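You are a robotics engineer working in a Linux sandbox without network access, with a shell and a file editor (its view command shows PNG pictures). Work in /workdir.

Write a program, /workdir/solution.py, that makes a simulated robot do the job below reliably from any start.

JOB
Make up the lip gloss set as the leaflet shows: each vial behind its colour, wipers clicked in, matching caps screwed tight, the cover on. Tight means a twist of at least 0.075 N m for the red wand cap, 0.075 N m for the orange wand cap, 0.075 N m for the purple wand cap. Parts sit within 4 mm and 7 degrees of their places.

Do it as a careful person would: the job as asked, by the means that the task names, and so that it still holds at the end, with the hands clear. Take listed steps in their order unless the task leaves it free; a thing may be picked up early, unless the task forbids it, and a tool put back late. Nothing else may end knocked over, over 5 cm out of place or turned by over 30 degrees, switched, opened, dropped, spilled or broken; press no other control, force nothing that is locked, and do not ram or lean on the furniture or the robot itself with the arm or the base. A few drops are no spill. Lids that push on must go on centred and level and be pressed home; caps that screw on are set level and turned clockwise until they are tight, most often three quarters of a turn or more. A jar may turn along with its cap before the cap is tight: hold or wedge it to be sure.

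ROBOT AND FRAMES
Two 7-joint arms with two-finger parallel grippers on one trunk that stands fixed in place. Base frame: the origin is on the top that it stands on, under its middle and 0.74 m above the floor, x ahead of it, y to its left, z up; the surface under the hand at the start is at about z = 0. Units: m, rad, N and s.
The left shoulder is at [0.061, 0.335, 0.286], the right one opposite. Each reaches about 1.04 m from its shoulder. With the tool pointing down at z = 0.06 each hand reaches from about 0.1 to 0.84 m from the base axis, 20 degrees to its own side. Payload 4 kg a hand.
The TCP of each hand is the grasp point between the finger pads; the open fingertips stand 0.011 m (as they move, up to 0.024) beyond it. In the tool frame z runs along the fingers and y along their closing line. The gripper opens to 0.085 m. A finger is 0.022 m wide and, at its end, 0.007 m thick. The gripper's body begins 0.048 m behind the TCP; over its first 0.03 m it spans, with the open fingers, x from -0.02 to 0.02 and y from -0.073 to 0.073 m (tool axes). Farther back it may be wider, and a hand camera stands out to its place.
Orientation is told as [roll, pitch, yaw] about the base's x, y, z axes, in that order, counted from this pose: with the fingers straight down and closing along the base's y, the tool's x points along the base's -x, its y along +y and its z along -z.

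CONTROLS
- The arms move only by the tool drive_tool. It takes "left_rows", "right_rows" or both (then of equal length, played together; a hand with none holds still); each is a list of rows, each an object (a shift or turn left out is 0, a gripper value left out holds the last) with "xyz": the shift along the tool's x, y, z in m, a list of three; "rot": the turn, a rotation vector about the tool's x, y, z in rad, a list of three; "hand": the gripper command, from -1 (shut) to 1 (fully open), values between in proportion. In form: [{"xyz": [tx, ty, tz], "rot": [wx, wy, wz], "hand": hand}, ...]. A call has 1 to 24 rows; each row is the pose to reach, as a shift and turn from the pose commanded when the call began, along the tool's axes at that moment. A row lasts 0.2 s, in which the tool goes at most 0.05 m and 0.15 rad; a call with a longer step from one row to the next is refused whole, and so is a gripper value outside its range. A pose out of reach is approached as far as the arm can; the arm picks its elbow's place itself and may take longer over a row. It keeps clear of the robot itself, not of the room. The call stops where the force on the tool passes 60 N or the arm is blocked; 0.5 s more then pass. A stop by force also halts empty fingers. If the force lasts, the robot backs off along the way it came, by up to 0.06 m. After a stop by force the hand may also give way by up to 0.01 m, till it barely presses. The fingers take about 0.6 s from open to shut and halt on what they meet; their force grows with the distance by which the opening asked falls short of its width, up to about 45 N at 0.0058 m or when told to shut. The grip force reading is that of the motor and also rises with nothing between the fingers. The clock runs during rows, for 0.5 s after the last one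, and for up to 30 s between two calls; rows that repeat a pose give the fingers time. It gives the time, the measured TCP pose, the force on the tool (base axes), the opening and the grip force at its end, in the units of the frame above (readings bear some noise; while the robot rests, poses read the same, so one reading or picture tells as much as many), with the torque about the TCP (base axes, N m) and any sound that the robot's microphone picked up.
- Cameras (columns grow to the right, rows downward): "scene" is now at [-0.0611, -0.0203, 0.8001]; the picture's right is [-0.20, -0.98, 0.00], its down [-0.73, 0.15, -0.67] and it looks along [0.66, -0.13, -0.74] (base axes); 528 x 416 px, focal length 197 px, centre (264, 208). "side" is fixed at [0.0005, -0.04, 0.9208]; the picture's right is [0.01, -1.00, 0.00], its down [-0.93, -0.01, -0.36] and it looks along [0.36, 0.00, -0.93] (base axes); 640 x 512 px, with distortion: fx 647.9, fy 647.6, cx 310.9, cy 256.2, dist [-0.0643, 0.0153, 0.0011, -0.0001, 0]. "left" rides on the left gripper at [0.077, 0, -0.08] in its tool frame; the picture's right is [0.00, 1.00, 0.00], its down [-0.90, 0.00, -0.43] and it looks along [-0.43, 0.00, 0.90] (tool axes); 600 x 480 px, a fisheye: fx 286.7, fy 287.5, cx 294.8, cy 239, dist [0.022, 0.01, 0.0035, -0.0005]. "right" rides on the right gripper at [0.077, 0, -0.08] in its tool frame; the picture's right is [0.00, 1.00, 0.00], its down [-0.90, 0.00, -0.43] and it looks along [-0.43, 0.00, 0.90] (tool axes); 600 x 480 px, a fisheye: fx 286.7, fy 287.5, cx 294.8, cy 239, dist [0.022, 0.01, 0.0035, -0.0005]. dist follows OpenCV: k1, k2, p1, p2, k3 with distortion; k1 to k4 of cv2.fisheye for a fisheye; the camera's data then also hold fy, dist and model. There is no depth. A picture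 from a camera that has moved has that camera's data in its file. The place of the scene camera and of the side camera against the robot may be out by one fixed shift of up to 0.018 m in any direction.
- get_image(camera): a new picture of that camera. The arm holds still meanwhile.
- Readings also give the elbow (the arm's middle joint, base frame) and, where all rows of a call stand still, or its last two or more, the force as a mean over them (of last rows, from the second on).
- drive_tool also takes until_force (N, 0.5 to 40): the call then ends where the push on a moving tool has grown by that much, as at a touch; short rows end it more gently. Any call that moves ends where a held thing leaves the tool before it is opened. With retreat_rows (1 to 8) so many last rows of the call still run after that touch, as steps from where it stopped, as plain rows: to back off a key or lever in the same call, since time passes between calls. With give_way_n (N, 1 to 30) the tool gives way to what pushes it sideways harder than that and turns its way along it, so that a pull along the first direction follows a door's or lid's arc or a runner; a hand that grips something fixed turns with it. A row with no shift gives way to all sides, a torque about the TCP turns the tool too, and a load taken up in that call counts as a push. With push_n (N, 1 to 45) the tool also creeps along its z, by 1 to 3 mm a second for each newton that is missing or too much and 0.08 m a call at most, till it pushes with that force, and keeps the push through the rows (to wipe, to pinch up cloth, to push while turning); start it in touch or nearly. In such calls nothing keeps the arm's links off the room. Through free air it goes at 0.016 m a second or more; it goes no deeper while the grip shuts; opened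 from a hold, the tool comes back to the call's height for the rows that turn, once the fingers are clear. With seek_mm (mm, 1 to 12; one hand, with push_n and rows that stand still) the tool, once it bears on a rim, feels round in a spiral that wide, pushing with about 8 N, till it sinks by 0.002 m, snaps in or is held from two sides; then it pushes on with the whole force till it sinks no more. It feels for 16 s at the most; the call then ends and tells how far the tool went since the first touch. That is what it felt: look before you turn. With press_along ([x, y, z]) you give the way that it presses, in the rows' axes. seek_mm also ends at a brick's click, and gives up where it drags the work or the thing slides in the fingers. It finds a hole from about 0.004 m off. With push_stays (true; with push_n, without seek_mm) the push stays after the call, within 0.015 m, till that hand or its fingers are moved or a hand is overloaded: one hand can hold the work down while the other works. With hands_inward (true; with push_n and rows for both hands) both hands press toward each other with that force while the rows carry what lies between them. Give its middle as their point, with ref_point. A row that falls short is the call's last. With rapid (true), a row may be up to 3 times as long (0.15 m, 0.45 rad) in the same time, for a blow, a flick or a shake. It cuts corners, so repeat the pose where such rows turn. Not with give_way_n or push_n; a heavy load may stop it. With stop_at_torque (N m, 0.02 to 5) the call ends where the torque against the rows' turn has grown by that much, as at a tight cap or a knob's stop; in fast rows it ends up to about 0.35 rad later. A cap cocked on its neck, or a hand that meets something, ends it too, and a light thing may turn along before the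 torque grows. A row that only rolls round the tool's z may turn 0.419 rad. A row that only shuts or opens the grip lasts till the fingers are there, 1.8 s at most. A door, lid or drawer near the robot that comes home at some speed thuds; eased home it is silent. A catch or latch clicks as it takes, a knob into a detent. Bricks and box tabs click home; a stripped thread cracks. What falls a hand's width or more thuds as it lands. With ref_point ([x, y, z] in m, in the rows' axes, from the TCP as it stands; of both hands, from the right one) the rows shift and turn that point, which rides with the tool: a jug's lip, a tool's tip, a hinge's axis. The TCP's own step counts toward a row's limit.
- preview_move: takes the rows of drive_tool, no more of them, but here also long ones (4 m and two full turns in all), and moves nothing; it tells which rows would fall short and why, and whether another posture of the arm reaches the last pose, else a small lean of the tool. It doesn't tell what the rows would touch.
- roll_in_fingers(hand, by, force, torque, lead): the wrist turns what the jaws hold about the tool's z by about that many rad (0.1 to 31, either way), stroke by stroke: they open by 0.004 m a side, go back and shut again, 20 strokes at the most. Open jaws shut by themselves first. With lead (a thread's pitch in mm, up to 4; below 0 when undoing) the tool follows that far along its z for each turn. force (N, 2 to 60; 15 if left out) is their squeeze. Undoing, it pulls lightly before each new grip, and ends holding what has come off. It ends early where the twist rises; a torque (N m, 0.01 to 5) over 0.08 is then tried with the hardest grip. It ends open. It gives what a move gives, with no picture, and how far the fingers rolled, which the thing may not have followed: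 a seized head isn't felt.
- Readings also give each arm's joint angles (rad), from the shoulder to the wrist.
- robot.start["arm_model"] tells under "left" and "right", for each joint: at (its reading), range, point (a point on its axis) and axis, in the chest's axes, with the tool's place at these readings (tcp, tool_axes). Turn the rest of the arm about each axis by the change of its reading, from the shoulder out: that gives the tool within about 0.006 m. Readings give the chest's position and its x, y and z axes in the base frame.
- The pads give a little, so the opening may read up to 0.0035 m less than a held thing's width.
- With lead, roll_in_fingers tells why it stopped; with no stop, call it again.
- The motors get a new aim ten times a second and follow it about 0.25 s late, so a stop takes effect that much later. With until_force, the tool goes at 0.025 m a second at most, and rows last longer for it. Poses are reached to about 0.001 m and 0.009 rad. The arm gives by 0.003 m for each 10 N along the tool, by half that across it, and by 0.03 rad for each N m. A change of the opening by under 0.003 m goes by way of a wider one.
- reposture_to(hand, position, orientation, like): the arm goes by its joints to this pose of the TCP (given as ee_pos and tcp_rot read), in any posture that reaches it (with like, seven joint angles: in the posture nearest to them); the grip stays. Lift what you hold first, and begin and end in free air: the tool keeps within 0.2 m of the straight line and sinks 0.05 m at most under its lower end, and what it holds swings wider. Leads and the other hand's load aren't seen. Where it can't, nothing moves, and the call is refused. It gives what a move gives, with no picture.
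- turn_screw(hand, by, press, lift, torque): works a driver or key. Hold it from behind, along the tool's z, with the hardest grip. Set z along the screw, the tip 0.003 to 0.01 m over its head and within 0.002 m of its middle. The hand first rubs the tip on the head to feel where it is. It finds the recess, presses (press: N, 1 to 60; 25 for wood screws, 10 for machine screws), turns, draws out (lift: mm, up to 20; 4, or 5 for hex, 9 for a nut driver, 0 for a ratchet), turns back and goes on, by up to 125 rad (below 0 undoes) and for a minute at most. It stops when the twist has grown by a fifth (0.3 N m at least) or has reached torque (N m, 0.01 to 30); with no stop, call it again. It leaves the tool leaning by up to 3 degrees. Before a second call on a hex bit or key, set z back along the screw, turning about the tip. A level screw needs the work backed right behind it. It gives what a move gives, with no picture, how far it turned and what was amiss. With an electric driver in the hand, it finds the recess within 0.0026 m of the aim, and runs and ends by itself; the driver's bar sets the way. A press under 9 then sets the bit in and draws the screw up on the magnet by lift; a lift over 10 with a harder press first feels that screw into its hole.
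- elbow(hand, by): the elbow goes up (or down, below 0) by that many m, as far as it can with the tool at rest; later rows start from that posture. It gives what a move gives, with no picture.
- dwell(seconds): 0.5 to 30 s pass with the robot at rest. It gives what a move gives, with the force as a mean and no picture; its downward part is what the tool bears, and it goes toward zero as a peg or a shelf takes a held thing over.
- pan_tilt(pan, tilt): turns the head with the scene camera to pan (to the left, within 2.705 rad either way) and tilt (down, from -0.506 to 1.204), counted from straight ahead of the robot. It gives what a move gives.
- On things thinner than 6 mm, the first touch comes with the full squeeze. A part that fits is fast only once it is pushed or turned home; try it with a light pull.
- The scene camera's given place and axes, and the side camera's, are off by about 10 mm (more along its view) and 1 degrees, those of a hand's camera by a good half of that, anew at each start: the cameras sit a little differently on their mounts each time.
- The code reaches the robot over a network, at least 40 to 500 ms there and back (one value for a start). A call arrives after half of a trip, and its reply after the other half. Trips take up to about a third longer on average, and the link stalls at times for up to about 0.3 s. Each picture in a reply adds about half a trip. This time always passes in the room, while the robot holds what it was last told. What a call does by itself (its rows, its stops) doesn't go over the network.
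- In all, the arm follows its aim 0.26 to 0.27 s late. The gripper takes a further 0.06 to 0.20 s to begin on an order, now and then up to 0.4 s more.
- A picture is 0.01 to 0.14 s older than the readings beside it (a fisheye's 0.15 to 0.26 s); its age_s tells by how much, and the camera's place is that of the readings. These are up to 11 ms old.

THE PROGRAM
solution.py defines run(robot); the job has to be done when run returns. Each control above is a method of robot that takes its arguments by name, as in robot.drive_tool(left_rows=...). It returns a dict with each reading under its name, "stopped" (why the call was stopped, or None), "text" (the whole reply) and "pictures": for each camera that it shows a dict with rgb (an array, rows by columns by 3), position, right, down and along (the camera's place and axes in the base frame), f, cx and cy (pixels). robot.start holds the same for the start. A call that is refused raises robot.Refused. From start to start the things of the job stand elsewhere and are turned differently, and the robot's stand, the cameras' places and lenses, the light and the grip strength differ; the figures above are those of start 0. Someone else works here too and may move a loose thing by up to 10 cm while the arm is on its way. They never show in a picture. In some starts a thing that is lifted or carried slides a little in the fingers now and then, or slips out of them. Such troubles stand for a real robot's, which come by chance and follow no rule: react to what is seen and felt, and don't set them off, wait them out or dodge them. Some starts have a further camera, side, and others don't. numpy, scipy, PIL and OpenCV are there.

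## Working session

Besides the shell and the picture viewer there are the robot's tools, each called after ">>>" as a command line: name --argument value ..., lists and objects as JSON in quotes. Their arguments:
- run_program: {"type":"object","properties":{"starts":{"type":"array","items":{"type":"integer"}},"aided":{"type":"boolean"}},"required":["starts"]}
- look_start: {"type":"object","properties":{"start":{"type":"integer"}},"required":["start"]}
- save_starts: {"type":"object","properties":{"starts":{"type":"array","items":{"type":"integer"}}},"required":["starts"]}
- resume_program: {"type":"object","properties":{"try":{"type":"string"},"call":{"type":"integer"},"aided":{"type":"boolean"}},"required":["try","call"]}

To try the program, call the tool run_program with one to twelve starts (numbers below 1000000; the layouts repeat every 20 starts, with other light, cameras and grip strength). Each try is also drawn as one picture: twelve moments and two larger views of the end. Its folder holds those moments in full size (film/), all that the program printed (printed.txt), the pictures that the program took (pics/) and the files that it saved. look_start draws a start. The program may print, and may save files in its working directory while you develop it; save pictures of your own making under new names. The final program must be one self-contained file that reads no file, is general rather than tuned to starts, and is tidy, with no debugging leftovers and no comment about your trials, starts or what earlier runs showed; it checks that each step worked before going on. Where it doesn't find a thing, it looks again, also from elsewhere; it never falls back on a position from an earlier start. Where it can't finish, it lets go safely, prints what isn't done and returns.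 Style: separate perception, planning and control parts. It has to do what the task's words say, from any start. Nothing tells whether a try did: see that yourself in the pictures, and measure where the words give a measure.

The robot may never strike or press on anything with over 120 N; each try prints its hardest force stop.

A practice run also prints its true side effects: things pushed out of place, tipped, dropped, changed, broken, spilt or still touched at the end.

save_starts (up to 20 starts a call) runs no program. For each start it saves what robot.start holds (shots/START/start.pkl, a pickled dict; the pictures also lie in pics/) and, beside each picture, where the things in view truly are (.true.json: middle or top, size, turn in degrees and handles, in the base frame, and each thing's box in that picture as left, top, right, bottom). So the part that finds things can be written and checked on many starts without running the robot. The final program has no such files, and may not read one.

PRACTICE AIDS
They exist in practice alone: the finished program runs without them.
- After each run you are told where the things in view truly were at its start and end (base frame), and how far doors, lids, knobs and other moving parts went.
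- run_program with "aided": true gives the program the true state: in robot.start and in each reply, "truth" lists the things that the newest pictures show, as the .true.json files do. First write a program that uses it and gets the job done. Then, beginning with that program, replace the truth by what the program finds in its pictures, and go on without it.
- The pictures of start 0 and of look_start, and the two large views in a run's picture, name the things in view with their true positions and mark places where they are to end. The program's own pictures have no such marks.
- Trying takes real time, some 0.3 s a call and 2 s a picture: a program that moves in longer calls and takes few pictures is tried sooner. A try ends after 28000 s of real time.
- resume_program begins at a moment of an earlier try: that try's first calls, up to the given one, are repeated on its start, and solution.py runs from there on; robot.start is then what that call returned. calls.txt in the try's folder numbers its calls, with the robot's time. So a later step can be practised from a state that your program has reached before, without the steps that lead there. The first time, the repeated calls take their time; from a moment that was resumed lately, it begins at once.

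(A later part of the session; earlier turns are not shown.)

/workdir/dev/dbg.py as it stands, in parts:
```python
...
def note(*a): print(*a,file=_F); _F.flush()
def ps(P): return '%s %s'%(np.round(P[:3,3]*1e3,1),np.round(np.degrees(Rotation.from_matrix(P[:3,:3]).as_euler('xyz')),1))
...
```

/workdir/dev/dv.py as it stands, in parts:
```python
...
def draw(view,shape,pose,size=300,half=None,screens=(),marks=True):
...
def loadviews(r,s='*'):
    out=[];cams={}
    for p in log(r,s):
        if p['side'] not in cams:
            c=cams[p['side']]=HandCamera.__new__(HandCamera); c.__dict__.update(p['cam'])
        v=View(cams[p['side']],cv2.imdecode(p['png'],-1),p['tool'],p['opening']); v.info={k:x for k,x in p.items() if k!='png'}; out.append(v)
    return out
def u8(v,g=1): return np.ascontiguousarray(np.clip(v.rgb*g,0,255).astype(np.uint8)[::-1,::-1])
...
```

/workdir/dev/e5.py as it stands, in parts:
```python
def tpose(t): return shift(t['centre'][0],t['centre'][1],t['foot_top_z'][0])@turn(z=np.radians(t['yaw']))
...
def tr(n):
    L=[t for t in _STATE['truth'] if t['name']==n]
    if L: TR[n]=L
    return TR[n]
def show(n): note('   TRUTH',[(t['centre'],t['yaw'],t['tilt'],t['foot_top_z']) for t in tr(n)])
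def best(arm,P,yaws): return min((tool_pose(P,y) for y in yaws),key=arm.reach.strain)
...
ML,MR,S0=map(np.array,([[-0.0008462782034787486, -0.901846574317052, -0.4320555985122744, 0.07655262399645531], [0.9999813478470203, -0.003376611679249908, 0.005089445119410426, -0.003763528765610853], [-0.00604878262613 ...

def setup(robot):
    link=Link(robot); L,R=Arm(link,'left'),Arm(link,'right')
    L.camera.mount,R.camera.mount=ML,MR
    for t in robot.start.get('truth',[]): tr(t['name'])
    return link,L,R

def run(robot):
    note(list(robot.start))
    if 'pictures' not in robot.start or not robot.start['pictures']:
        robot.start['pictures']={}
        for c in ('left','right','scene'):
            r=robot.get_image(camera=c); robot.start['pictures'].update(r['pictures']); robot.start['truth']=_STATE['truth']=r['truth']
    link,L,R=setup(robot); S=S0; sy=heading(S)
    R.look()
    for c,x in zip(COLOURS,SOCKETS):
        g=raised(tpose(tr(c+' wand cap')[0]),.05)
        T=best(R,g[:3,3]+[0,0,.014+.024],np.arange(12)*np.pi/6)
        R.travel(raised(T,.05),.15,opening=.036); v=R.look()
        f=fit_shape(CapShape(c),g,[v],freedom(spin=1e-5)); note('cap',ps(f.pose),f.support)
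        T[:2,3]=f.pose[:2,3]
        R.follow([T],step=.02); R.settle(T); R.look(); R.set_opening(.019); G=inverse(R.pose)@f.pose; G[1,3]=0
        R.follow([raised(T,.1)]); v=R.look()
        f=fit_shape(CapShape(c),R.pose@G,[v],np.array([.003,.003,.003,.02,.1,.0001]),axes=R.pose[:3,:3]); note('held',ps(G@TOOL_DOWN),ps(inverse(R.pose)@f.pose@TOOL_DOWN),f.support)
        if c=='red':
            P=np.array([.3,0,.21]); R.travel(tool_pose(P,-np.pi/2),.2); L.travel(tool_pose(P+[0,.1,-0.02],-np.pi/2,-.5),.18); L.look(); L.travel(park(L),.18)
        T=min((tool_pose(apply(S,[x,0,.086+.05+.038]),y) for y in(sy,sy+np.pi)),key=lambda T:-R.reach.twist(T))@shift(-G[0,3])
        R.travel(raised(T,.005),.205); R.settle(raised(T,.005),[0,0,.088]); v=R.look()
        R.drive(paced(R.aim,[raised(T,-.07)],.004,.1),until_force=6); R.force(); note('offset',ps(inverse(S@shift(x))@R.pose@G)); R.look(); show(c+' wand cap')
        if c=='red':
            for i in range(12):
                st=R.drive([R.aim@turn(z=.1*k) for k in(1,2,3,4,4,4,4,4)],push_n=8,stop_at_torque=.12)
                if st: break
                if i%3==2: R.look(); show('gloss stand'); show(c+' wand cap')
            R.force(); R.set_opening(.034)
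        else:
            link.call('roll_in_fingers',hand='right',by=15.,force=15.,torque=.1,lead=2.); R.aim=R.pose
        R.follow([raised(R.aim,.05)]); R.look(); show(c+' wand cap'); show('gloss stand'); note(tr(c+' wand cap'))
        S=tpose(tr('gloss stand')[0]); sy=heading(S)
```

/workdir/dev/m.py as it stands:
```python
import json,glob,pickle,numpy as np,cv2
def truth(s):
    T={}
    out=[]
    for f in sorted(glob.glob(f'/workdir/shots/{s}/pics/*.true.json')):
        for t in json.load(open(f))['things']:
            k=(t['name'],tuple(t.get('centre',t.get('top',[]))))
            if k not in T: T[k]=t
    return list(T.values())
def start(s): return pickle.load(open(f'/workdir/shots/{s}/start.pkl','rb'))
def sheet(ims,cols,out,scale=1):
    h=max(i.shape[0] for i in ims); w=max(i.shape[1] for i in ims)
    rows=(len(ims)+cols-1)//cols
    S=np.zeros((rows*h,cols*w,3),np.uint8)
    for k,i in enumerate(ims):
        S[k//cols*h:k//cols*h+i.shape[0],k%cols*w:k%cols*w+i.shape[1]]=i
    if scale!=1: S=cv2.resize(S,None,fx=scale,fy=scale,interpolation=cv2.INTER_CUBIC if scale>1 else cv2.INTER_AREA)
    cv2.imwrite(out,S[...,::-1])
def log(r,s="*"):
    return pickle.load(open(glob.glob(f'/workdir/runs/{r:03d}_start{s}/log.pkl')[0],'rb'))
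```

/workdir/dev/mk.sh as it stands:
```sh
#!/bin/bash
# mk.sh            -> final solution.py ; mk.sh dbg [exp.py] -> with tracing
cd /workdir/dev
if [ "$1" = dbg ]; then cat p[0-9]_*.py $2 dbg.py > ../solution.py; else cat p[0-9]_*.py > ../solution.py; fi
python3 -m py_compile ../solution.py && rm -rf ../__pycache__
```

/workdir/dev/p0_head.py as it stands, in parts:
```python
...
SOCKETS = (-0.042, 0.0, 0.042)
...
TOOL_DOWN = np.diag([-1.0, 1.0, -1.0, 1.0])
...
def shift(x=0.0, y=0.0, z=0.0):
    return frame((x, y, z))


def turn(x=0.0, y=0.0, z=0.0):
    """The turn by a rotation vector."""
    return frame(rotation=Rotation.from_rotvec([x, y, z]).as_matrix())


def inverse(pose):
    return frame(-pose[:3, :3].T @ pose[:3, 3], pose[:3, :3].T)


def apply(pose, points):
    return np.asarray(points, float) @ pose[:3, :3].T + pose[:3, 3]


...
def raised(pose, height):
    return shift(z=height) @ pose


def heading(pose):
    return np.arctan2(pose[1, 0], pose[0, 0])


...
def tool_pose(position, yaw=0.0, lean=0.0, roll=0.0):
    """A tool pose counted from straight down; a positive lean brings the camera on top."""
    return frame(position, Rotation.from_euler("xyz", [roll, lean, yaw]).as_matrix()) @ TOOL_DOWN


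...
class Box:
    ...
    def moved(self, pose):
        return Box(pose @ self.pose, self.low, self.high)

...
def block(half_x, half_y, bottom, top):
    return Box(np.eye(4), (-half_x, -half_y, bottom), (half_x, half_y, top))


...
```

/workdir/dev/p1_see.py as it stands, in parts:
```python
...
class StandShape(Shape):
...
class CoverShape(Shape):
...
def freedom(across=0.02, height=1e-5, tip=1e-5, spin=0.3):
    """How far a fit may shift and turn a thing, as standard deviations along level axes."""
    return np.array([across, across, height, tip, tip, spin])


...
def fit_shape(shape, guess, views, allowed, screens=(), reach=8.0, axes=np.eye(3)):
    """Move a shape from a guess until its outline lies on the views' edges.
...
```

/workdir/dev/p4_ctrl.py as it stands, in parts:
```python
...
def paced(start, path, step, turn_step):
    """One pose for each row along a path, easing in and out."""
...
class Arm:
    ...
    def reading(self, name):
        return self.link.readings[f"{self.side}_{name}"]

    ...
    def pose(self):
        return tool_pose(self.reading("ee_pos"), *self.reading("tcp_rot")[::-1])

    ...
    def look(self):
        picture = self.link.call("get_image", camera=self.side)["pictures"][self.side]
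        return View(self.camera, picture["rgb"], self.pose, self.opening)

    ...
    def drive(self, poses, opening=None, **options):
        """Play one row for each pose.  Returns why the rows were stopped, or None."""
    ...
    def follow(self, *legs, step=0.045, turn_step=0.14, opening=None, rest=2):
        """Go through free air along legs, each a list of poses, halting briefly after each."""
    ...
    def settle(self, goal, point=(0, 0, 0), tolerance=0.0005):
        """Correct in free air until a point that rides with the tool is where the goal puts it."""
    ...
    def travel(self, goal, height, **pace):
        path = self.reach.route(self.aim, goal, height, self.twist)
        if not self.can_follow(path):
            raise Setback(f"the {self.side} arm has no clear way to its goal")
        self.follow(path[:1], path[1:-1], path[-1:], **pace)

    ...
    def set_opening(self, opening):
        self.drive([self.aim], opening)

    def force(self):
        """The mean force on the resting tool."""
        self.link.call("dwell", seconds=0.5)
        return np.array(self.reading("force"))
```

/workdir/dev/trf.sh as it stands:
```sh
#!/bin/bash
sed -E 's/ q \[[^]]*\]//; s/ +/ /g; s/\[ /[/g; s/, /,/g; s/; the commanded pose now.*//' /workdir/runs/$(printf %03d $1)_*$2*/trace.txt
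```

View /workdir/view/a.png

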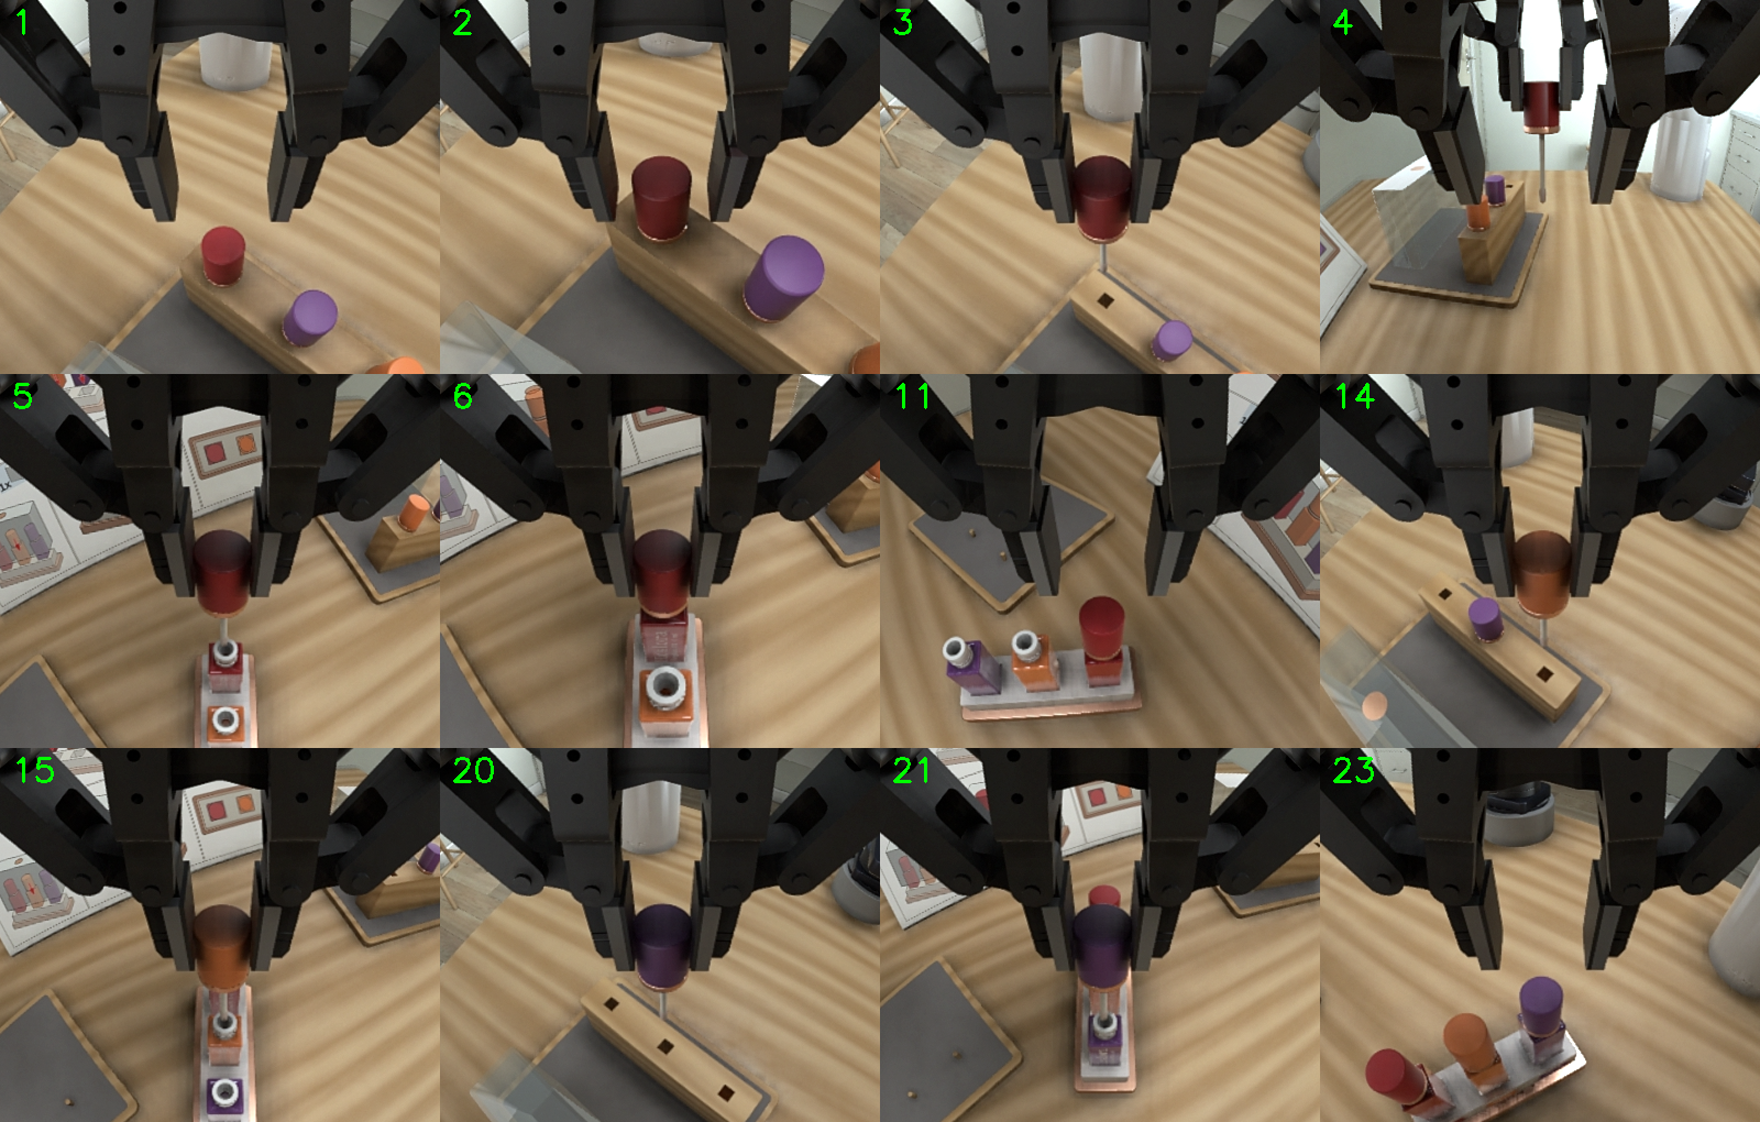

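```bash
cd /workdir/dev; python3 - <<'E'
h=open('eh5.py').read().replace('''def setup(robot):
''','''def setup(robot):
    if not robot.start.get('pictures'):
        robot.start['pictures']={}
        for c in ('left','right','scene'):
            r=robot.get_image(camera=c); robot.start['pictures'].update(r['pictures']); robot.start['truth']=_STATE['truth']=r['truth']
''')+'''
def twist(a,n=6):
    t=[a.link.robot.dwell(seconds=.5)[a.side+'_ft_torque'][2] for _ in range(n)]
    note('   twist %.3f sd %.3f yaw %.3f'%(np.mean(t),np.std(t),a.reading('tcp_rot')[2])); return np.mean(t)
'''
open('eh5.py','w').write(h)
open('e5.py','w').write(h+'''
def run(robot):
    note([k for k in robot.start][20:],list(robot.start.get('pictures',[])))
    link,L,R=setup(robot); S=S0; sy=heading(S)
    R.look()
    def onto(x,z):
        T=min((tool_pose(apply(S,[x,0,z]),y) for y in(sy,sy+np.pi)),key=lambda T:-R.reach.twist(T))
        R.travel(raised(T,.03),.15,opening=.034); R.follow([T],step=.01); R.settle(T)
    onto(0,.112); twist(R); R.set_opening(.018); twist(R)
    for i in range(8):
        R.drive([R.aim@turn(z=.03)]*2); twist(R)
    R.look(); show('gloss stand'); show('orange wand cap'); show('orange gloss vial')
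    R.drive(paced(R.aim,[R.aim@turn(z=-.04)],.01,.02)); R.set_opening(.034); R.follow([raised(R.aim,.04)]); R.look(); show('gloss stand'); show('orange wand cap')
    S=tpose(tr('gloss stand')[0]); sy=heading(S)
    onto(-.042,.114); R.set_opening(.018)
    for k in range(3):
        T=R.aim
        st=R.drive([R.aim@turn(z=.2*k) for k in range(1,22)],push_n=6,stop_at_torque=.1)
        twist(R); R.look(); show('gloss stand'); show('red wand cap')
        if st: break
        R.set_opening(.032); R.aim=R.pose; R.drive([R.aim@turn(z=-.4*k) for k in np.r_[1:11,10.5,10.5]]); R.set_opening(.018)
    R.set_opening(.0)
    for i in range(12):
        R.drive([R.aim@turn(z=.02)]*2,push_n=20); twist(R,3)
        if i%3==2: R.look(); show('gloss stand'); show('red wand cap'); show('red gloss vial')
    R.set_opening(.034); R.follow([raised(R.aim,.05)])
    fs=[]
    for y in(0,np.pi/2,np.pi):
        R.travel(tool_pose(apply(S,[0,0,.17]),sy+np.pi-y),.16); fs.append(R.look())
    f=fit_shape(StandShape([block(.011,.011,0,.104).moved(shift(x)) for x in SOCKETS]),tpose(tr('gloss stand')[0]),fs,freedom()); S=f.pose; note('stand',ps(S),f.support); sy=heading(S)
    g=tpose(tr('clear cover')[0])
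    T=best(R,g[:3,3]+[0,0,.095],[heading(g),heading(g)+np.pi])
    R.travel(raised(T,.09)@turn(z=1.2),.16,opening=.064); v0=R.look()
    R.travel(raised(T,.06),.16,opening=.064); v=R.look()
    f=fit_shape(CoverShape(),g,[v0,v],freedom()); note('cover',ps(f.pose),f.support); g=f.pose
    T=best(R,g[:3,3]+[0,0,.095],[heading(g),heading(g)+np.pi])
    R.follow([T],step=.02); R.settle(T); R.set_opening(.038); G=inverse(R.pose)@f.pose; G[1,3]=0; R.look()
    R.follow([raised(T,.11)]); R.look()
    T=best(R,apply(S,[0,0,.03+.095]),[sy,sy+np.pi])@shift(-G[0,3])
    R.travel(raised(T,.085),.21); R.look(); L.look()
    R.drive(paced(R.aim,[raised(T,.005)],.005,.1),until_force=4); R.settle(raised(T,.005),[0,0,.095]); R.look()
    R.drive(paced(R.aim,[raised(T,-.03)],.002,.1),until_force=5); R.force(); note('offset',ps(inverse(S)@R.pose@G)); R.look(); show('clear cover')
    for F in(5,10,20): R.drive([R.aim]*5,push_n=F)
    R.look(); show('clear cover')
    R.set_opening(.06); R.follow([raised(R.aim,.08)]); R.look(); R.travel(R.aim@turn(z=1.5*np.sign(R.twist)),.16); R.look(); show('clear cover')
''')
E
./mk.sh dbg e5.py
```

```text
(no output)
```

>>> resume_program --try "007_start5" --call 261 --aided true

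```text
start 5: the program crashed; ended at 636 s after 0 calls; force stops 0; side effects: none; picture: runs/008_start5/film.png
truly, at the start (base frame, m): gloss stand middle [0.296, 0.172, 0.015], turned 150.0 degrees; red gloss vial middle [0.381, 0.376, 0.044], turned -75.0 degrees; orange gloss vial middle [0.394, 0.323, 0.044], turned -75.0 degrees; purple gloss vial middle [0.367, 0.43, 0.044], turned -75.0 degrees; clear cover middle [0.449, -0.144, 0.058], turned -100.0 degrees; white wiper middle [0.283, 0.401, 0.017], turned 32.0 degrees; red wand cap middle [0.346, -0.182, 0.055], turned -100.0 degrees; white wiper middle [0.31, 0.358, 0.017], turned -75.0 degrees; orange wand cap middle [0.364, -0.074, 0.055], turned -100.0 degrees; white wiper middle [0.324, 0.305, 0.017], turned -75.0 degrees; purple wand cap middle [0.355, -0.128, 0.055], turned -100.0 degrees; gloss set leaflet middle [0.618, 0.12, 0.133], turned -90.0 degrees; wand board middle [0.399, -0.135, 0.032], turned -100.0 degrees; vial board middle [0.347, 0.368, 0.009], turned -75.0 degrees
truly, at the end (base frame, m): gloss stand middle [0.296, 0.172, 0.015], turned 149.0 degrees; red gloss vial middle [0.332, 0.151, 0.048], turned -121.0 degrees; orange gloss vial middle [0.296, 0.173, 0.048], turned -121.0 degrees; purple gloss vial middle [0.26, 0.194, 0.048], turned -120.0 degrees; clear cover middle [0.449, -0.144, 0.058], turned -100.0 degrees; white wiper middle [0.332, 0.151, 0.078], turned -172.0 degrees; red wand cap middle [0.332, 0.151, 0.067], turned 104.0 degrees; white wiper middle [0.296, 0.173, 0.078], turned 76.0 degrees; orange wand cap middle [0.296, 0.173, 0.063], turned 19.0 degrees; white wiper middle [0.26, 0.194, 0.078], turned -105.0 degrees;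 purple wand cap middle [0.26, 0.194, 0.063], turned 19.0 degrees; vial board middle [0.347, 0.368, 0.009], turned -75.0 degrees; gloss set leaflet middle [0.618, 0.12, 0.133], turned -90.0 degrees; wand board middle [0.399, -0.135, 0.032], turned -100.0 degrees
Traceback (most recent call last):
  File "solution.py", line 842, in run
    try: _run(robot)
         ~~~~^^^^^^^
  File "solution.py", line 764, in run
    link,L,R=setup(robot); S=S0; sy=heading(S)
             ~~~~~^^^^^^^
  File "solution.py", line 753, in setup
    link=Link(robot); L,R=Arm(link,'left'),Arm(link,'right')
                          ~~~^^^^^^^^^^^^^
  File "solution.py", line 629, in __init__
    self.camera = HandCamera(start["pictures"][side])
                             ~~~~~~~~~~~~~~~~~^^^^^^
KeyError: 'left'
```

>>> resume_program --try "007_start5" --call 260 --aided true

```text
start 5: the program ran to its end; ended at 975 s after 207 calls; force stops 0; side effects: none; picture: runs/009_start5/film.png
truly, at the start (base frame, m): gloss stand middle [0.296, 0.172, 0.015], turned 150.0 degrees; red gloss vial middle [0.381, 0.376, 0.044], turned -75.0 degrees; orange gloss vial middle [0.394, 0.323, 0.044], turned -75.0 degrees; purple gloss vial middle [0.367, 0.43, 0.044], turned -75.0 degrees; clear cover middle [0.449, -0.144, 0.058], turned -100.0 degrees; white wiper middle [0.283, 0.401, 0.017], turned 32.0 degrees; red wand cap middle [0.346, -0.182, 0.055], turned -100.0 degrees; white wiper middle [0.31, 0.358, 0.017], turned -75.0 degrees; orange wand cap middle [0.364, -0.074, 0.055], turned -100.0 degrees; white wiper middle [0.324, 0.305, 0.017], turned -75.0 degrees; purple wand cap middle [0.355, -0.128, 0.055], turned -100.0 degrees; gloss set leaflet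 middle [0.618, 0.12, 0.133], turned -90.0 degrees; wand board middle [0.399, -0.135, 0.032], turned -100.0 degrees; vial board middle [0.347, 0.368, 0.009], turned -75.0 degrees
truly, at the end (base frame, m): gloss stand middle [0.296, 0.173, 0.015], turned 149.0 degrees; red gloss vial middle [0.332, 0.151, 0.048], turned -123.0 degrees; orange gloss vial middle [0.296, 0.173, 0.048], turned -122.0 degrees; purple gloss vial middle [0.261, 0.195, 0.048], turned -120.0 degrees; clear cover middle [0.296, 0.173, 0.061], turned -31.0 degrees; white wiper middle [0.332, 0.151, 0.078], turned -174.0 degrees; red wand cap middle [0.332, 0.151, 0.063], turned 15.0 degrees; white wiper middle [0.296, 0.173, 0.078], turned 75.0 degrees; orange wand cap middle [0.296, 0.173, 0.063], turned 18.0 degrees; purple wand cap middle [0.261, 0.195, 0.063], turned 21.0 degrees; vial board middle [0.347, 0.368, 0.009], turned -75.0 degrees; gloss set leaflet middle [0.618, 0.12, 0.133], turned -90.0 degrees; wand board middle [0.399, -0.135, 0.032], turned -100.0 degrees
```

```bash
cd /workdir/dev; ./trf.sh 9 5 | grep -v -E 'travel|PIC' | cut -c1-300
```

```text
['right_elbow',"right joints allow a turn about the tool's z of",'chest position','chest axes','head pan,tilt','truth','pictures','arm_model'] []
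#4 t=647 onto>follow R [294.9 172.2 110.6] [0.004,0.002,-0.524] F [-0.1,0.4,-0.2] T [0.02,0.01,0.01] w 34.3 0.0 | 
#5 t=648 onto>settle R [296.3 172.6 112. ] [0.004,0.002,-0.524] F [0.3,0.7,-0.6] T [-0.06,0.01,0.02] w 34.3 0.0 | 
 twist -0.008 sd 0.023 yaw -0.524
#6 t=659 set_opening R [296.1 172.5 111.9] [0.004,0.002,-0.524] F [-0.3,0.2,0.7] T [-0.03,0.0,0.0] w 22.6 15.9 | 
 twist 0.013 sd 0.014 yaw -0.524
#7 t=669 R [296.9 172.5 112.1] [0.002,0.002,-0.55] F [-0.8,0.0,1.1] T [-0.03,0.06,-0.01] w 22.6 15.2 | 
 twist -0.018 sd 0.023 yaw -0.550
#8 t=679 R [296.8 172.4 112.1] [0.0,0.003,-0.581] F [-1.3,-0.6,0.5] T [-0.04,0.08,0.01] w 22.6 15.7 | 
 twist 0.012 sd 0.020 yaw -0.581
#9 t=690 R [296.7 172.3 112.2] [-0.002,0.004,-0.607] F [0.6,-1.0,-0.3] T [-0.03,-0.02,0.14] w 22.6 14.8 | 
 twist 0.122 sd 0.021 yaw -0.607
#10 t=700 R [296.5 172.4 112.9] [-0.002,0.003,-0.637] F [0.1,-0.5,-0.5] T [-0.03,0.04,0.15] w 22.6 15.2 | 
 twist 0.118 sd 0.023 yaw -0.637
#11 t=711 R [296.9 172.2 113.4] [-0.002,0.004,-0.668] F [-0.9,-0.3,1.9] T [-0.01,0.01,0.11] w 22.6 15.8 | 
 twist 0.117 sd 0.036 yaw -0.668
#12 t=721 R [296.6 172. 112.5] [-0.002,0.004,-0.698] F [-1.2,0.3,0.3] T [-0.01,0.02,0.15] w 22.6 15.4 | 
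 twist 0.112 sd 0.025 yaw -0.698
#13 t=731 R [296.6 172. 112.4] [-0.002,0.003,-0.728] F [0.2,-0.4,0.3] T [0.0,-0.02,0.12] w 22.6 15.2 | 
 twist 0.113 sd 0.029 yaw -0.728
#14 t=742 R [296.6 171.9 112.5] [-0.002,0.005,-0.759] F [-0.4,-0.9,-0.4] T [0.02,-0.01,0.14] w 22.6 15.7 | 
 twist 0.097 sd 0.027 yaw -0.759
 TRUTH [([0.296,0.173,0.015],148.0,0,[0.0,0.03])]
 TRUTH [([0.296,0.173,0.064],16.0,0,[0.024,0.105])]
 TRUTH [([0.296,0.173,0.049],-124.0,0,[0.014,0.084])]
#16 t=753 R [296.7 171.9 112.8] [-0.004,0.0,-0.721] F [-0.9,0.4,-0.3] T [0.05,0.03,-0.01] w 22.6 16.2 | 
#17 t=756 set_opening R [296.6 172.9 112.2] [-0.003,0.0,-0.723] F [0.4,-0.1,0.1] T [0.01,0.0,0.0] w 34.3 0.1 | 
#18 t=758 follow R [295.4 172.2 152. ] [-0.003,0.0,-0.723] F [0.7,0.3,0.5] T [0.01,0.0,0.0] w 34.3 0.1 | 
 TRUTH [([0.296,0.173,0.015],148.0,0,[0.0,0.03])]
 TRUTH [([0.296,0.173,0.063],19.0,0,[0.023,0.104])]
#22 t=765 onto>follow R [332.3 150.9 113.9] [0.0,-0.002,-0.56] F [-0.2,0.5,-0.4] T [0.03,0.0,0.02] w 34.3 0.1 | 
#23 t=766 onto>settle R [331.2 150.8 113.9] [0.0,-0.002,-0.56] F [0.2,0.2,0.1] T [0.03,-0.01,-0.05] w 34.3 0.1 | 
#24 t=768 set_opening R [331.3 150.7 113.9] [-0.002,-0.002,-0.56] F [0.4,-0.4,0.3] T [-0.01,0.01,0.01] w 22.1 15.0 | 
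#25 t=775 {'push_n': 6,'stop_at_torque': 0.1} R [331.9 151. 111.7] [-0.004,0.002,1.529] F [-0.5,-1.9,6.4] T [-0.07,0.05,0.01] w 22.1 14.8 | 
 twist 0.025 sd 0.021 yaw 1.529
 TRUTH [([0.296,0.173,0.015],148.0,0,[0.0,0.03])]
 TRUTH [([0.332,0.151,0.065],-138.0,0,[0.024,0.105])]
#27 t=787 set_opening R [331.9 151. 111.7] [-0.004,0.004,1.529] F [0.6,0.1,0.7] T [0.02,0.01,-0.05] w 32.3 0.1 | 
#28 t=791 R [331.7 151.1 108.9] [0.002,0.0,-0.557] F [0.3,-0.4,0.5] T [-0.03,-0.01,-0.01] w 32.3 0.0 | 
#29 t=793 set_opening R [331.6 150.6 108.4] [0.0,0.0,-0.558] F [-0.8,0.4,0.1] T [0.01,0.02,0.01] w 22.3 14.8 | 
#30 t=799 {'push_n': 6,'stop_at_torque': 0.1} R [331.8 151. 106.5] [0.0,0.005,2.29] F [-0.1,-0.3,0.6] T [-0.06,0.03,-0.05] w 22.3 15.2 | stopped in row 19 (right hand): the torque grew by the amount asked; the commanded pose is now the measured one
 twist -0.037 sd 0.022 yaw 2.290
 TRUTH [([0.296,0.173,0.015],148.0,0,[0.0,0.03])]
 TRUTH [([0.332,0.151,0.063],24.0,0,[0.023,0.104])]
#32 t=810 set_opening R [331.8 150.9 106.4] [-0.002,0.005,2.29] F [-0.9,-0.1,0.3] T [-0.01,0.01,-0.01] w 22.3 30.8 | 
#33 t=811 {'push_n': 20} R [332.1 151.4 106.3] [0.002,0.007,2.271] F [-2.0,-4.3,17.0] T [-0.29,0.16,-0.07] w 22.3 30.9 | 
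 twist -0.047 sd 0.005 yaw 2.271
#34 t=817 {'push_n': 20} R [332.2 151.7 106.3] [0.002,0.005,2.253] F [-2.5,-4.3,19.1] T [-0.29,0.17,0.01] w 22.3 30.8 | 
 twist -0.003 sd 0.029 yaw 2.253
#35 t=823 {'push_n': 20} R [332.2 151.8 106.3] [0.0,0.003,2.232] F [-2.5,-4.7,19.0] T [-0.28,0.15,0.1] w 22.3 31.0 | 
 twist 0.057 sd 0.041 yaw 2.232
 TRUTH [([0.296,0.173,0.015],149.0,0,[0.0,0.03])]
 TRUTH [([0.332,0.152,0.063],21.0,1,[0.022,0.104])]
 TRUTH [([0.332,0.152,0.047],-122.0,1,[0.012,0.082])]
#37 t=829 {'push_n': 20} R [332.1 151.7 106.2] [-0.002,0.003,2.215] F [-2.3,-4.0,20.0] T [-0.28,0.11,0.1] w 22.3 31.6 | 
 twist 0.043 sd 0.017 yaw 2.215
#38 t=835 {'push_n': 20} R [332.1 151.6 106.2] [-0.003,0.002,2.196] F [-2.3,-3.9,19.5] T [-0.22,0.15,0.08] w 22.3 31.4 | 
 twist 0.057 sd 0.005 yaw 2.196
#39 t=841 {'push_n': 20} R [332.4 151.6 106.2] [-0.004,0.002,2.178] F [-3.8,-4.6,20.7] T [-0.29,0.26,0.08] w 22.3 30.9 | 
 twist 0.060 sd 0.014 yaw 2.178
 TRUTH [([0.296,0.173,0.015],149.0,0,[0.0,0.03])]
 TRUTH [([0.332,0.152,0.063],18.0,0,[0.022,0.104])]
 TRUTH [([0.332,0.151,0.047],-123.0,1,[0.012,0.082])]
#41 t=847 {'push_n': 20} R [332.1 151.6 106.2] [-0.005,0.004,2.154] F [-2.1,-4.4,18.3] T [-0.25,0.18,0.1] w 22.3 30.8 | 
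 twist 0.130 sd 0.008 yaw 2.154
#42 t=853 {'push_n': 20} R [332. 152.1 105.9] [-0.005,0.007,2.131] F [-1.8,-4.3,19.2] T [-0.2,0.18,0.12] w 22.3 31.0 | 
 twist 0.117 sd 0.005 yaw 2.131
#43 t=859 {'push_n': 20} R [332.1 152. 105.9] [-0.007,0.005,2.114] F [-1.3,-5.4,19.0] T [-0.26,0.11,0.13] w 22.3 31.3 | 
 twist 0.140 sd 0.008 yaw 2.114
 TRUTH [([0.296,0.173,0.015],149.0,0,[0.0,0.03])]
 TRUTH [([0.332,0.152,0.063],14.0,1,[0.022,0.104])]
 TRUTH [([0.332,0.152,0.047],-124.0,1,[0.012,0.083])]
#45 t=866 {'push_n': 20} R [332.2 152.1 105.8] [-0.007,0.002,2.101] F [-2.9,-6.4,21.2] T [-0.23,0.18,0.2] w 22.3 31.4 | 
 twist 0.183 sd 0.009 yaw 2.101
#46 t=871 {'push_n': 20} R [332. 152.2 105.5] [-0.007,0.005,2.075] F [-2.1,-4.5,17.8] T [-0.15,0.16,0.22] w 22.2 31.1 | 
 twist 0.230 sd 0.008 yaw 2.075
#47 t=877 {'push_n': 20} R [331.8 152.3 104.6] [-0.009,0.002,2.053] F [-2.6,-3.6,18.5] T [-0.14,0.18,0.19] w 22.2 31.5 | 
 twist 0.167 sd 0.012 yaw 2.053
 TRUTH [([0.296,0.173,0.015],148.0,0,[0.0,0.03])]
 TRUTH [([0.332,0.152,0.063],14.0,1,[0.022,0.104])]
 TRUTH [([0.332,0.152,0.047],-124.0,1,[0.012,0.083])]
#49 t=884 set_opening R [331.7 152. 104.8] [-0.007,0.002,2.054] F [0.3,0.7,0.0] T [0.0,-0.02,0.0] w 33.9 0.2 | 
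#50 t=886 follow R [331.9 150. 143.7] [-0.005,0.004,2.045] F [-0.1,-0.3,-0.3] T [-0.05,-0.03,0.01] w 33.9 0.0 | 
stand [296.6 173.2 -0. ] [0. -0. 148.6] 0.6320754716981132
cover [448.8 -143.8 9. ] [0. 0. -99.4] 0.8925476603119584
#67 t=924 follow R [446.9 -145.4 100.8] [-0.004,-0.007,-1.738] F [-0.8,0.2,-0.3] T [-0.03,0.01,0.0] w 64.2 0.1 | 
#68 t=926 settle R [449.6 -143.3 103.7] [-0.004,-0.007,-1.738] F [-0.1,0.1,0.0] T [-0.01,0.01,0.01] w 64.2 0.0 | 
#69 t=927 settle R [449.7 -144.6 104.7] [-0.004,-0.007,-1.738] F [-0.7,0.3,0.3] T [-0.02,0.0,0.0] w 64.2 0.0 | 
#70 t=929 settle R [447.4 -144.1 103.5] [-0.004,-0.007,-1.738] F [-0.1,0.2,0.4] T [0.0,0.0,-0.01] w 64.2 0.1 | 
#71 t=931 set_opening R [447.6 -144.1 103.6] [-0.004,-0.007,-1.738] F [0.5,0.3,0.0] T [0.06,0.01,0.0] w 42.4 19.1 | 
#73 t=934 follow R [447.9 -145. 212.2] [-0.004,-0.007,-1.738] F [0.2,0.8,-1.3] T [0.0,0.01,-0.01] w 42.4 19.2 | 
#79 t=946 {'until_force': 4} R [297.6 172.5 128.5] [-0.005,0.002,-0.555] F [0.5,0.9,-1.0] T [0.07,-0.05,0.02] w 42.4 19.1 | 
#80 t=947 settle R [297.4 172.7 129.9] [-0.005,0.0,-0.546] F [0.2,0.8,-1.2] T [0.01,-0.01,-0.01] w 42.4 19.0 | 
#81 t=948 settle R [298.5 173. 129.2] [-0.005,0.0,-0.546] F [0.0,0.2,-1.4] T [0.01,-0.01,-0.01] w 42.4 18.8 | 
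#82 t=950 settle R [297.4 172.7 130.2] [-0.005,0.0,-0.546] F [-0.1,0.5,-1.0] T [0.02,-0.02,0.0] w 42.4 18.3 | 
#84 t=954 {'until_force': 5} R [297.2 173.3 111.3] [-0.003,-0.005,-0.546] F [-0.6,-0.1,-0.2] T [-0.02,-0.04,0.0] w 42.4 19.0 | stopped in row 14 (right hand): the force on the tool changed by as much as was asked
#85 t=956 force {'seconds': 0.5} R [297.2 173.3 111.3] [-0.002,-0.005,-0.546] F [0.1,0.5,-0.2] T [0.03,-0.08,0.02] w 42.4 19.2 | 
offset [0.3 -0.2 16.7] [0.1 0.1 -179.8]
 TRUTH [([0.297,0.174,0.061],-31.0,0,[0.012,0.11])]
#87 t=959 {'push_n': 5} R [297.2 173.4 111.2] [-0.003,-0.005,-0.546] F [-1.0,-1.1,5.7] T [-0.05,-0.02,0.02] w 42.4 19.4 | 
#88 t=961 {'push_n': 10} R [297.2 173.4 111.2] [-0.002,-0.005,-0.546] F [-0.3,-2.3,8.3] T [-0.08,0.0,0.0] w 42.4 18.8 | 
#89 t=962 {'push_n': 20} R [297.2 173.3 110.9] [0.0,-0.005,-0.548] F [-1.9,-5.7,17.8] T [-0.16,0.04,-0.08] w 42.4 18.8 | 
 TRUTH [([0.297,0.174,0.061],-31.0,0,[0.012,0.11])]
#91 t=965 set_opening R [297. 173. 111.] [-0.004,-0.005,-0.546] F [-0.3,0.2,-0.2] T [0.02,-0.01,0.03] w 60.1 0.0 | 
#92 t=968 follow R [298. 172.6 179.6] [-0.004,-0.005,-0.546] F [0.1,-0.4,-0.1] T [-0.01,0.03,-0.01] w 60.1 0.0 | 
 TRUTH [([0.296,0.173,0.061],-31.0,0,[0.012,0.11])]
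```

```bash
cd /workdir/dev; ./trf.sh 9 5 | grep -E 'PIC' | tail -16 | tr '\n' ' '; cat > a5.py <<'E'
from dv import *
V=loadviews(9,5)
ims=[]
n=len(V)
for i in range(n-12,n): 
    im=u8(V[i],1.1).copy(); cv2.putText(im,str(i),(10,30),0,1,(0,255,0),2); ims.append(im)
sheet(ims,4,'/workdir/view/a.png',.8)
E
python3 a5.py
```

```text
#44 look PIC 7 #48 look PIC 8 #54 look PIC 9 #57 look PIC 10 #60 look PIC 11 #63 look PIC 12 #66 look PIC 13 #72 look PIC 14 #74 look PIC 15 #77 look PIC 16 #78 look PIC 17 #83 look PIC 18 #86 look PIC 19 #90 look PIC 20 #93 look PIC 21 #96 look PIC 22 
```

View /workdir/view/a.png

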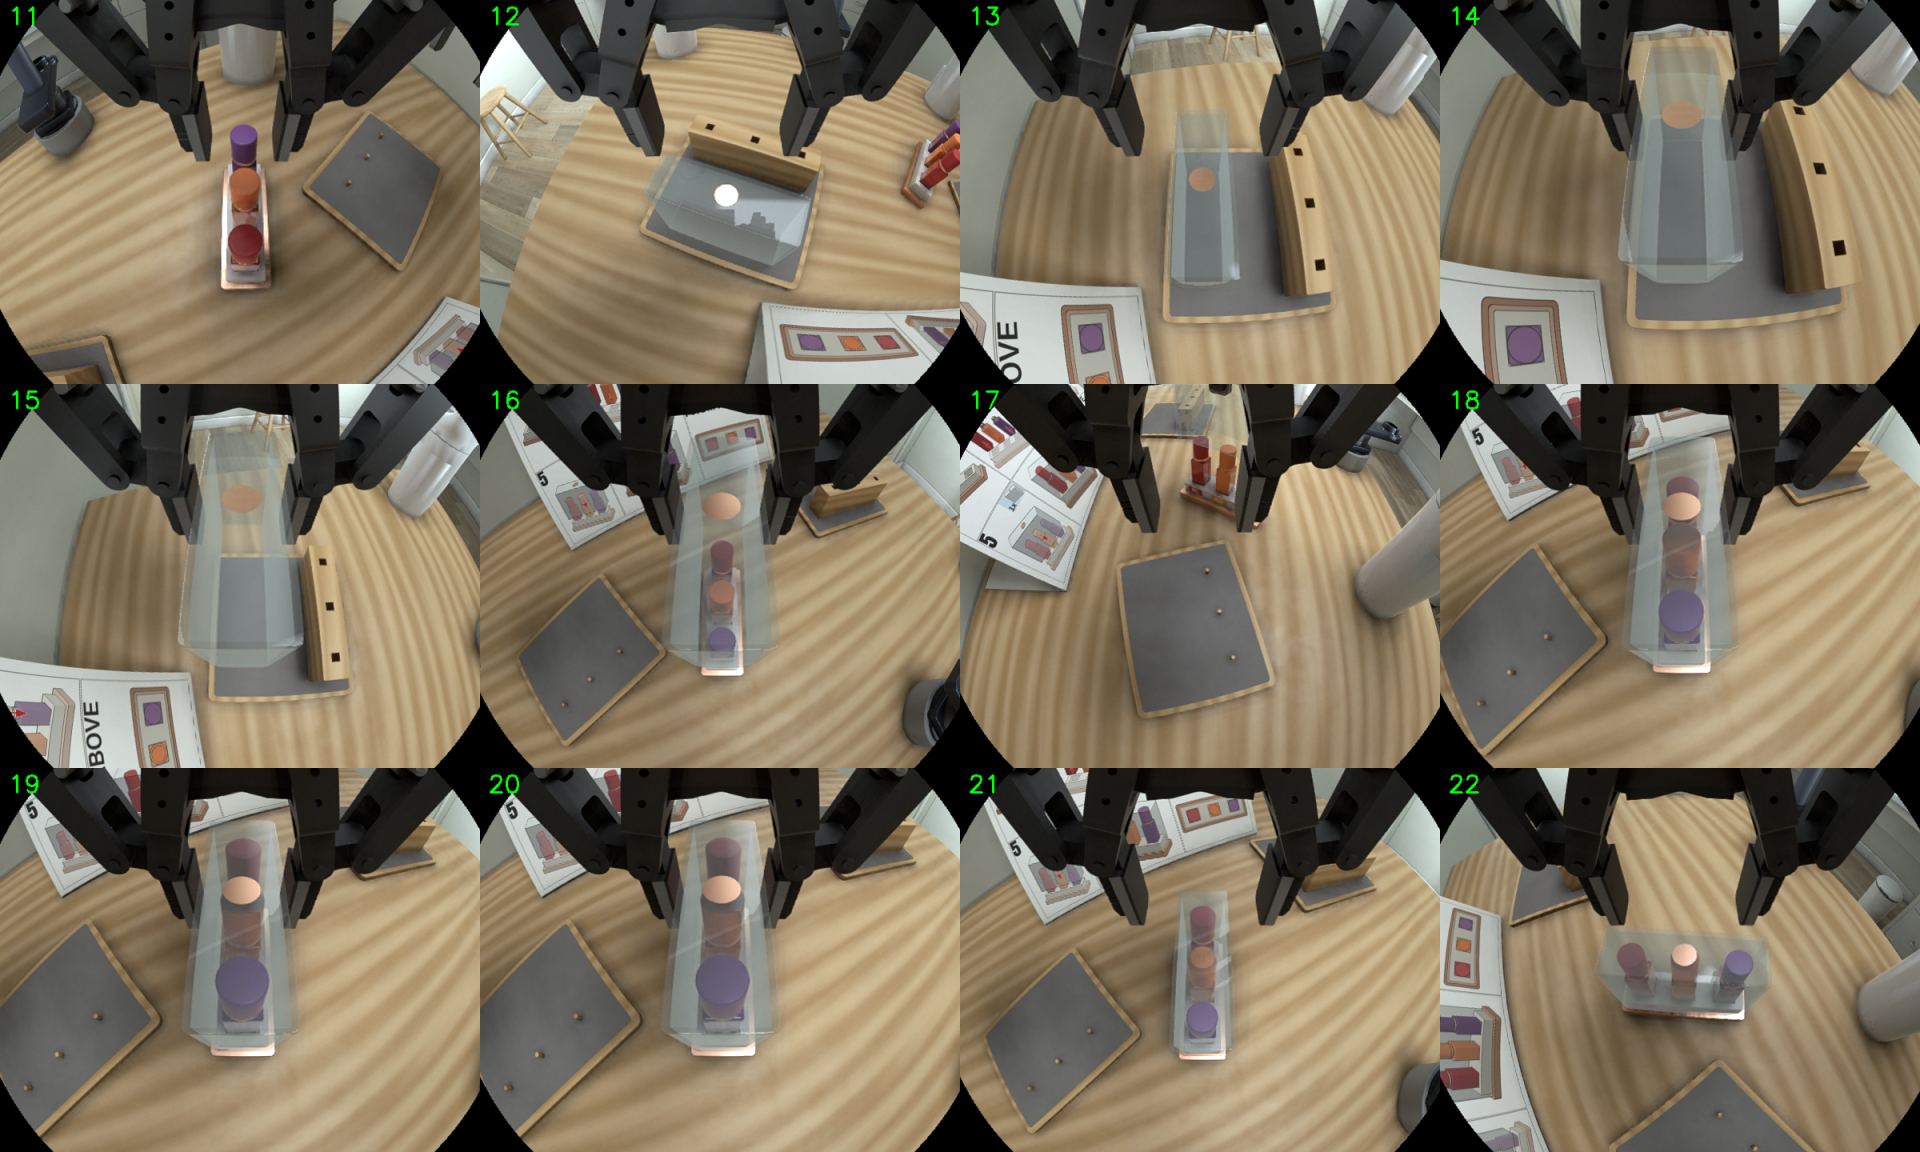

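```bash
cd /workdir/dev
cat > a5.py <<'E'
from dv import *
V=loadviews(9,5)
ims=[]
for i in (14,15,16,18,19):
    v=V[i]; G=shift(0,0,.0946)@TOOL_DOWN
    f=fit_shape(CoverShape(),v.tool@G,[v],np.array([.01,.001,.01,.01,.2,.01]),axes=v.tool[:3,:3],reach=16)
    print(i,ps(inverse(v.tool)@f.pose@TOOL_DOWN),f.support)
    ims.append(draw(v,CoverShape(),f.pose,600))
sheet(ims[:3],3,'/workdir/view/a.png')
E
python3 a5.py
```

```text
14 [ 1.37 -0.88 94.08] [ 0.4  0.2 -0.1] 0.8371212121212122
15 [ 1.41 -0.14 93.89] [-0.   0.2 -0.2] 0.855072463768116
16 [ 1.33  0.53 99.18] [-0.5  0.3 -0.1] 0.8343949044585988
18 [ 1.16 -0.17 99.24] [-0.   0.2 -0.1] 0.8079268292682927
19 [ 0.84  0.69 99.13] [-0.5 -0.1 -0. ] 0.8379204892966361
```

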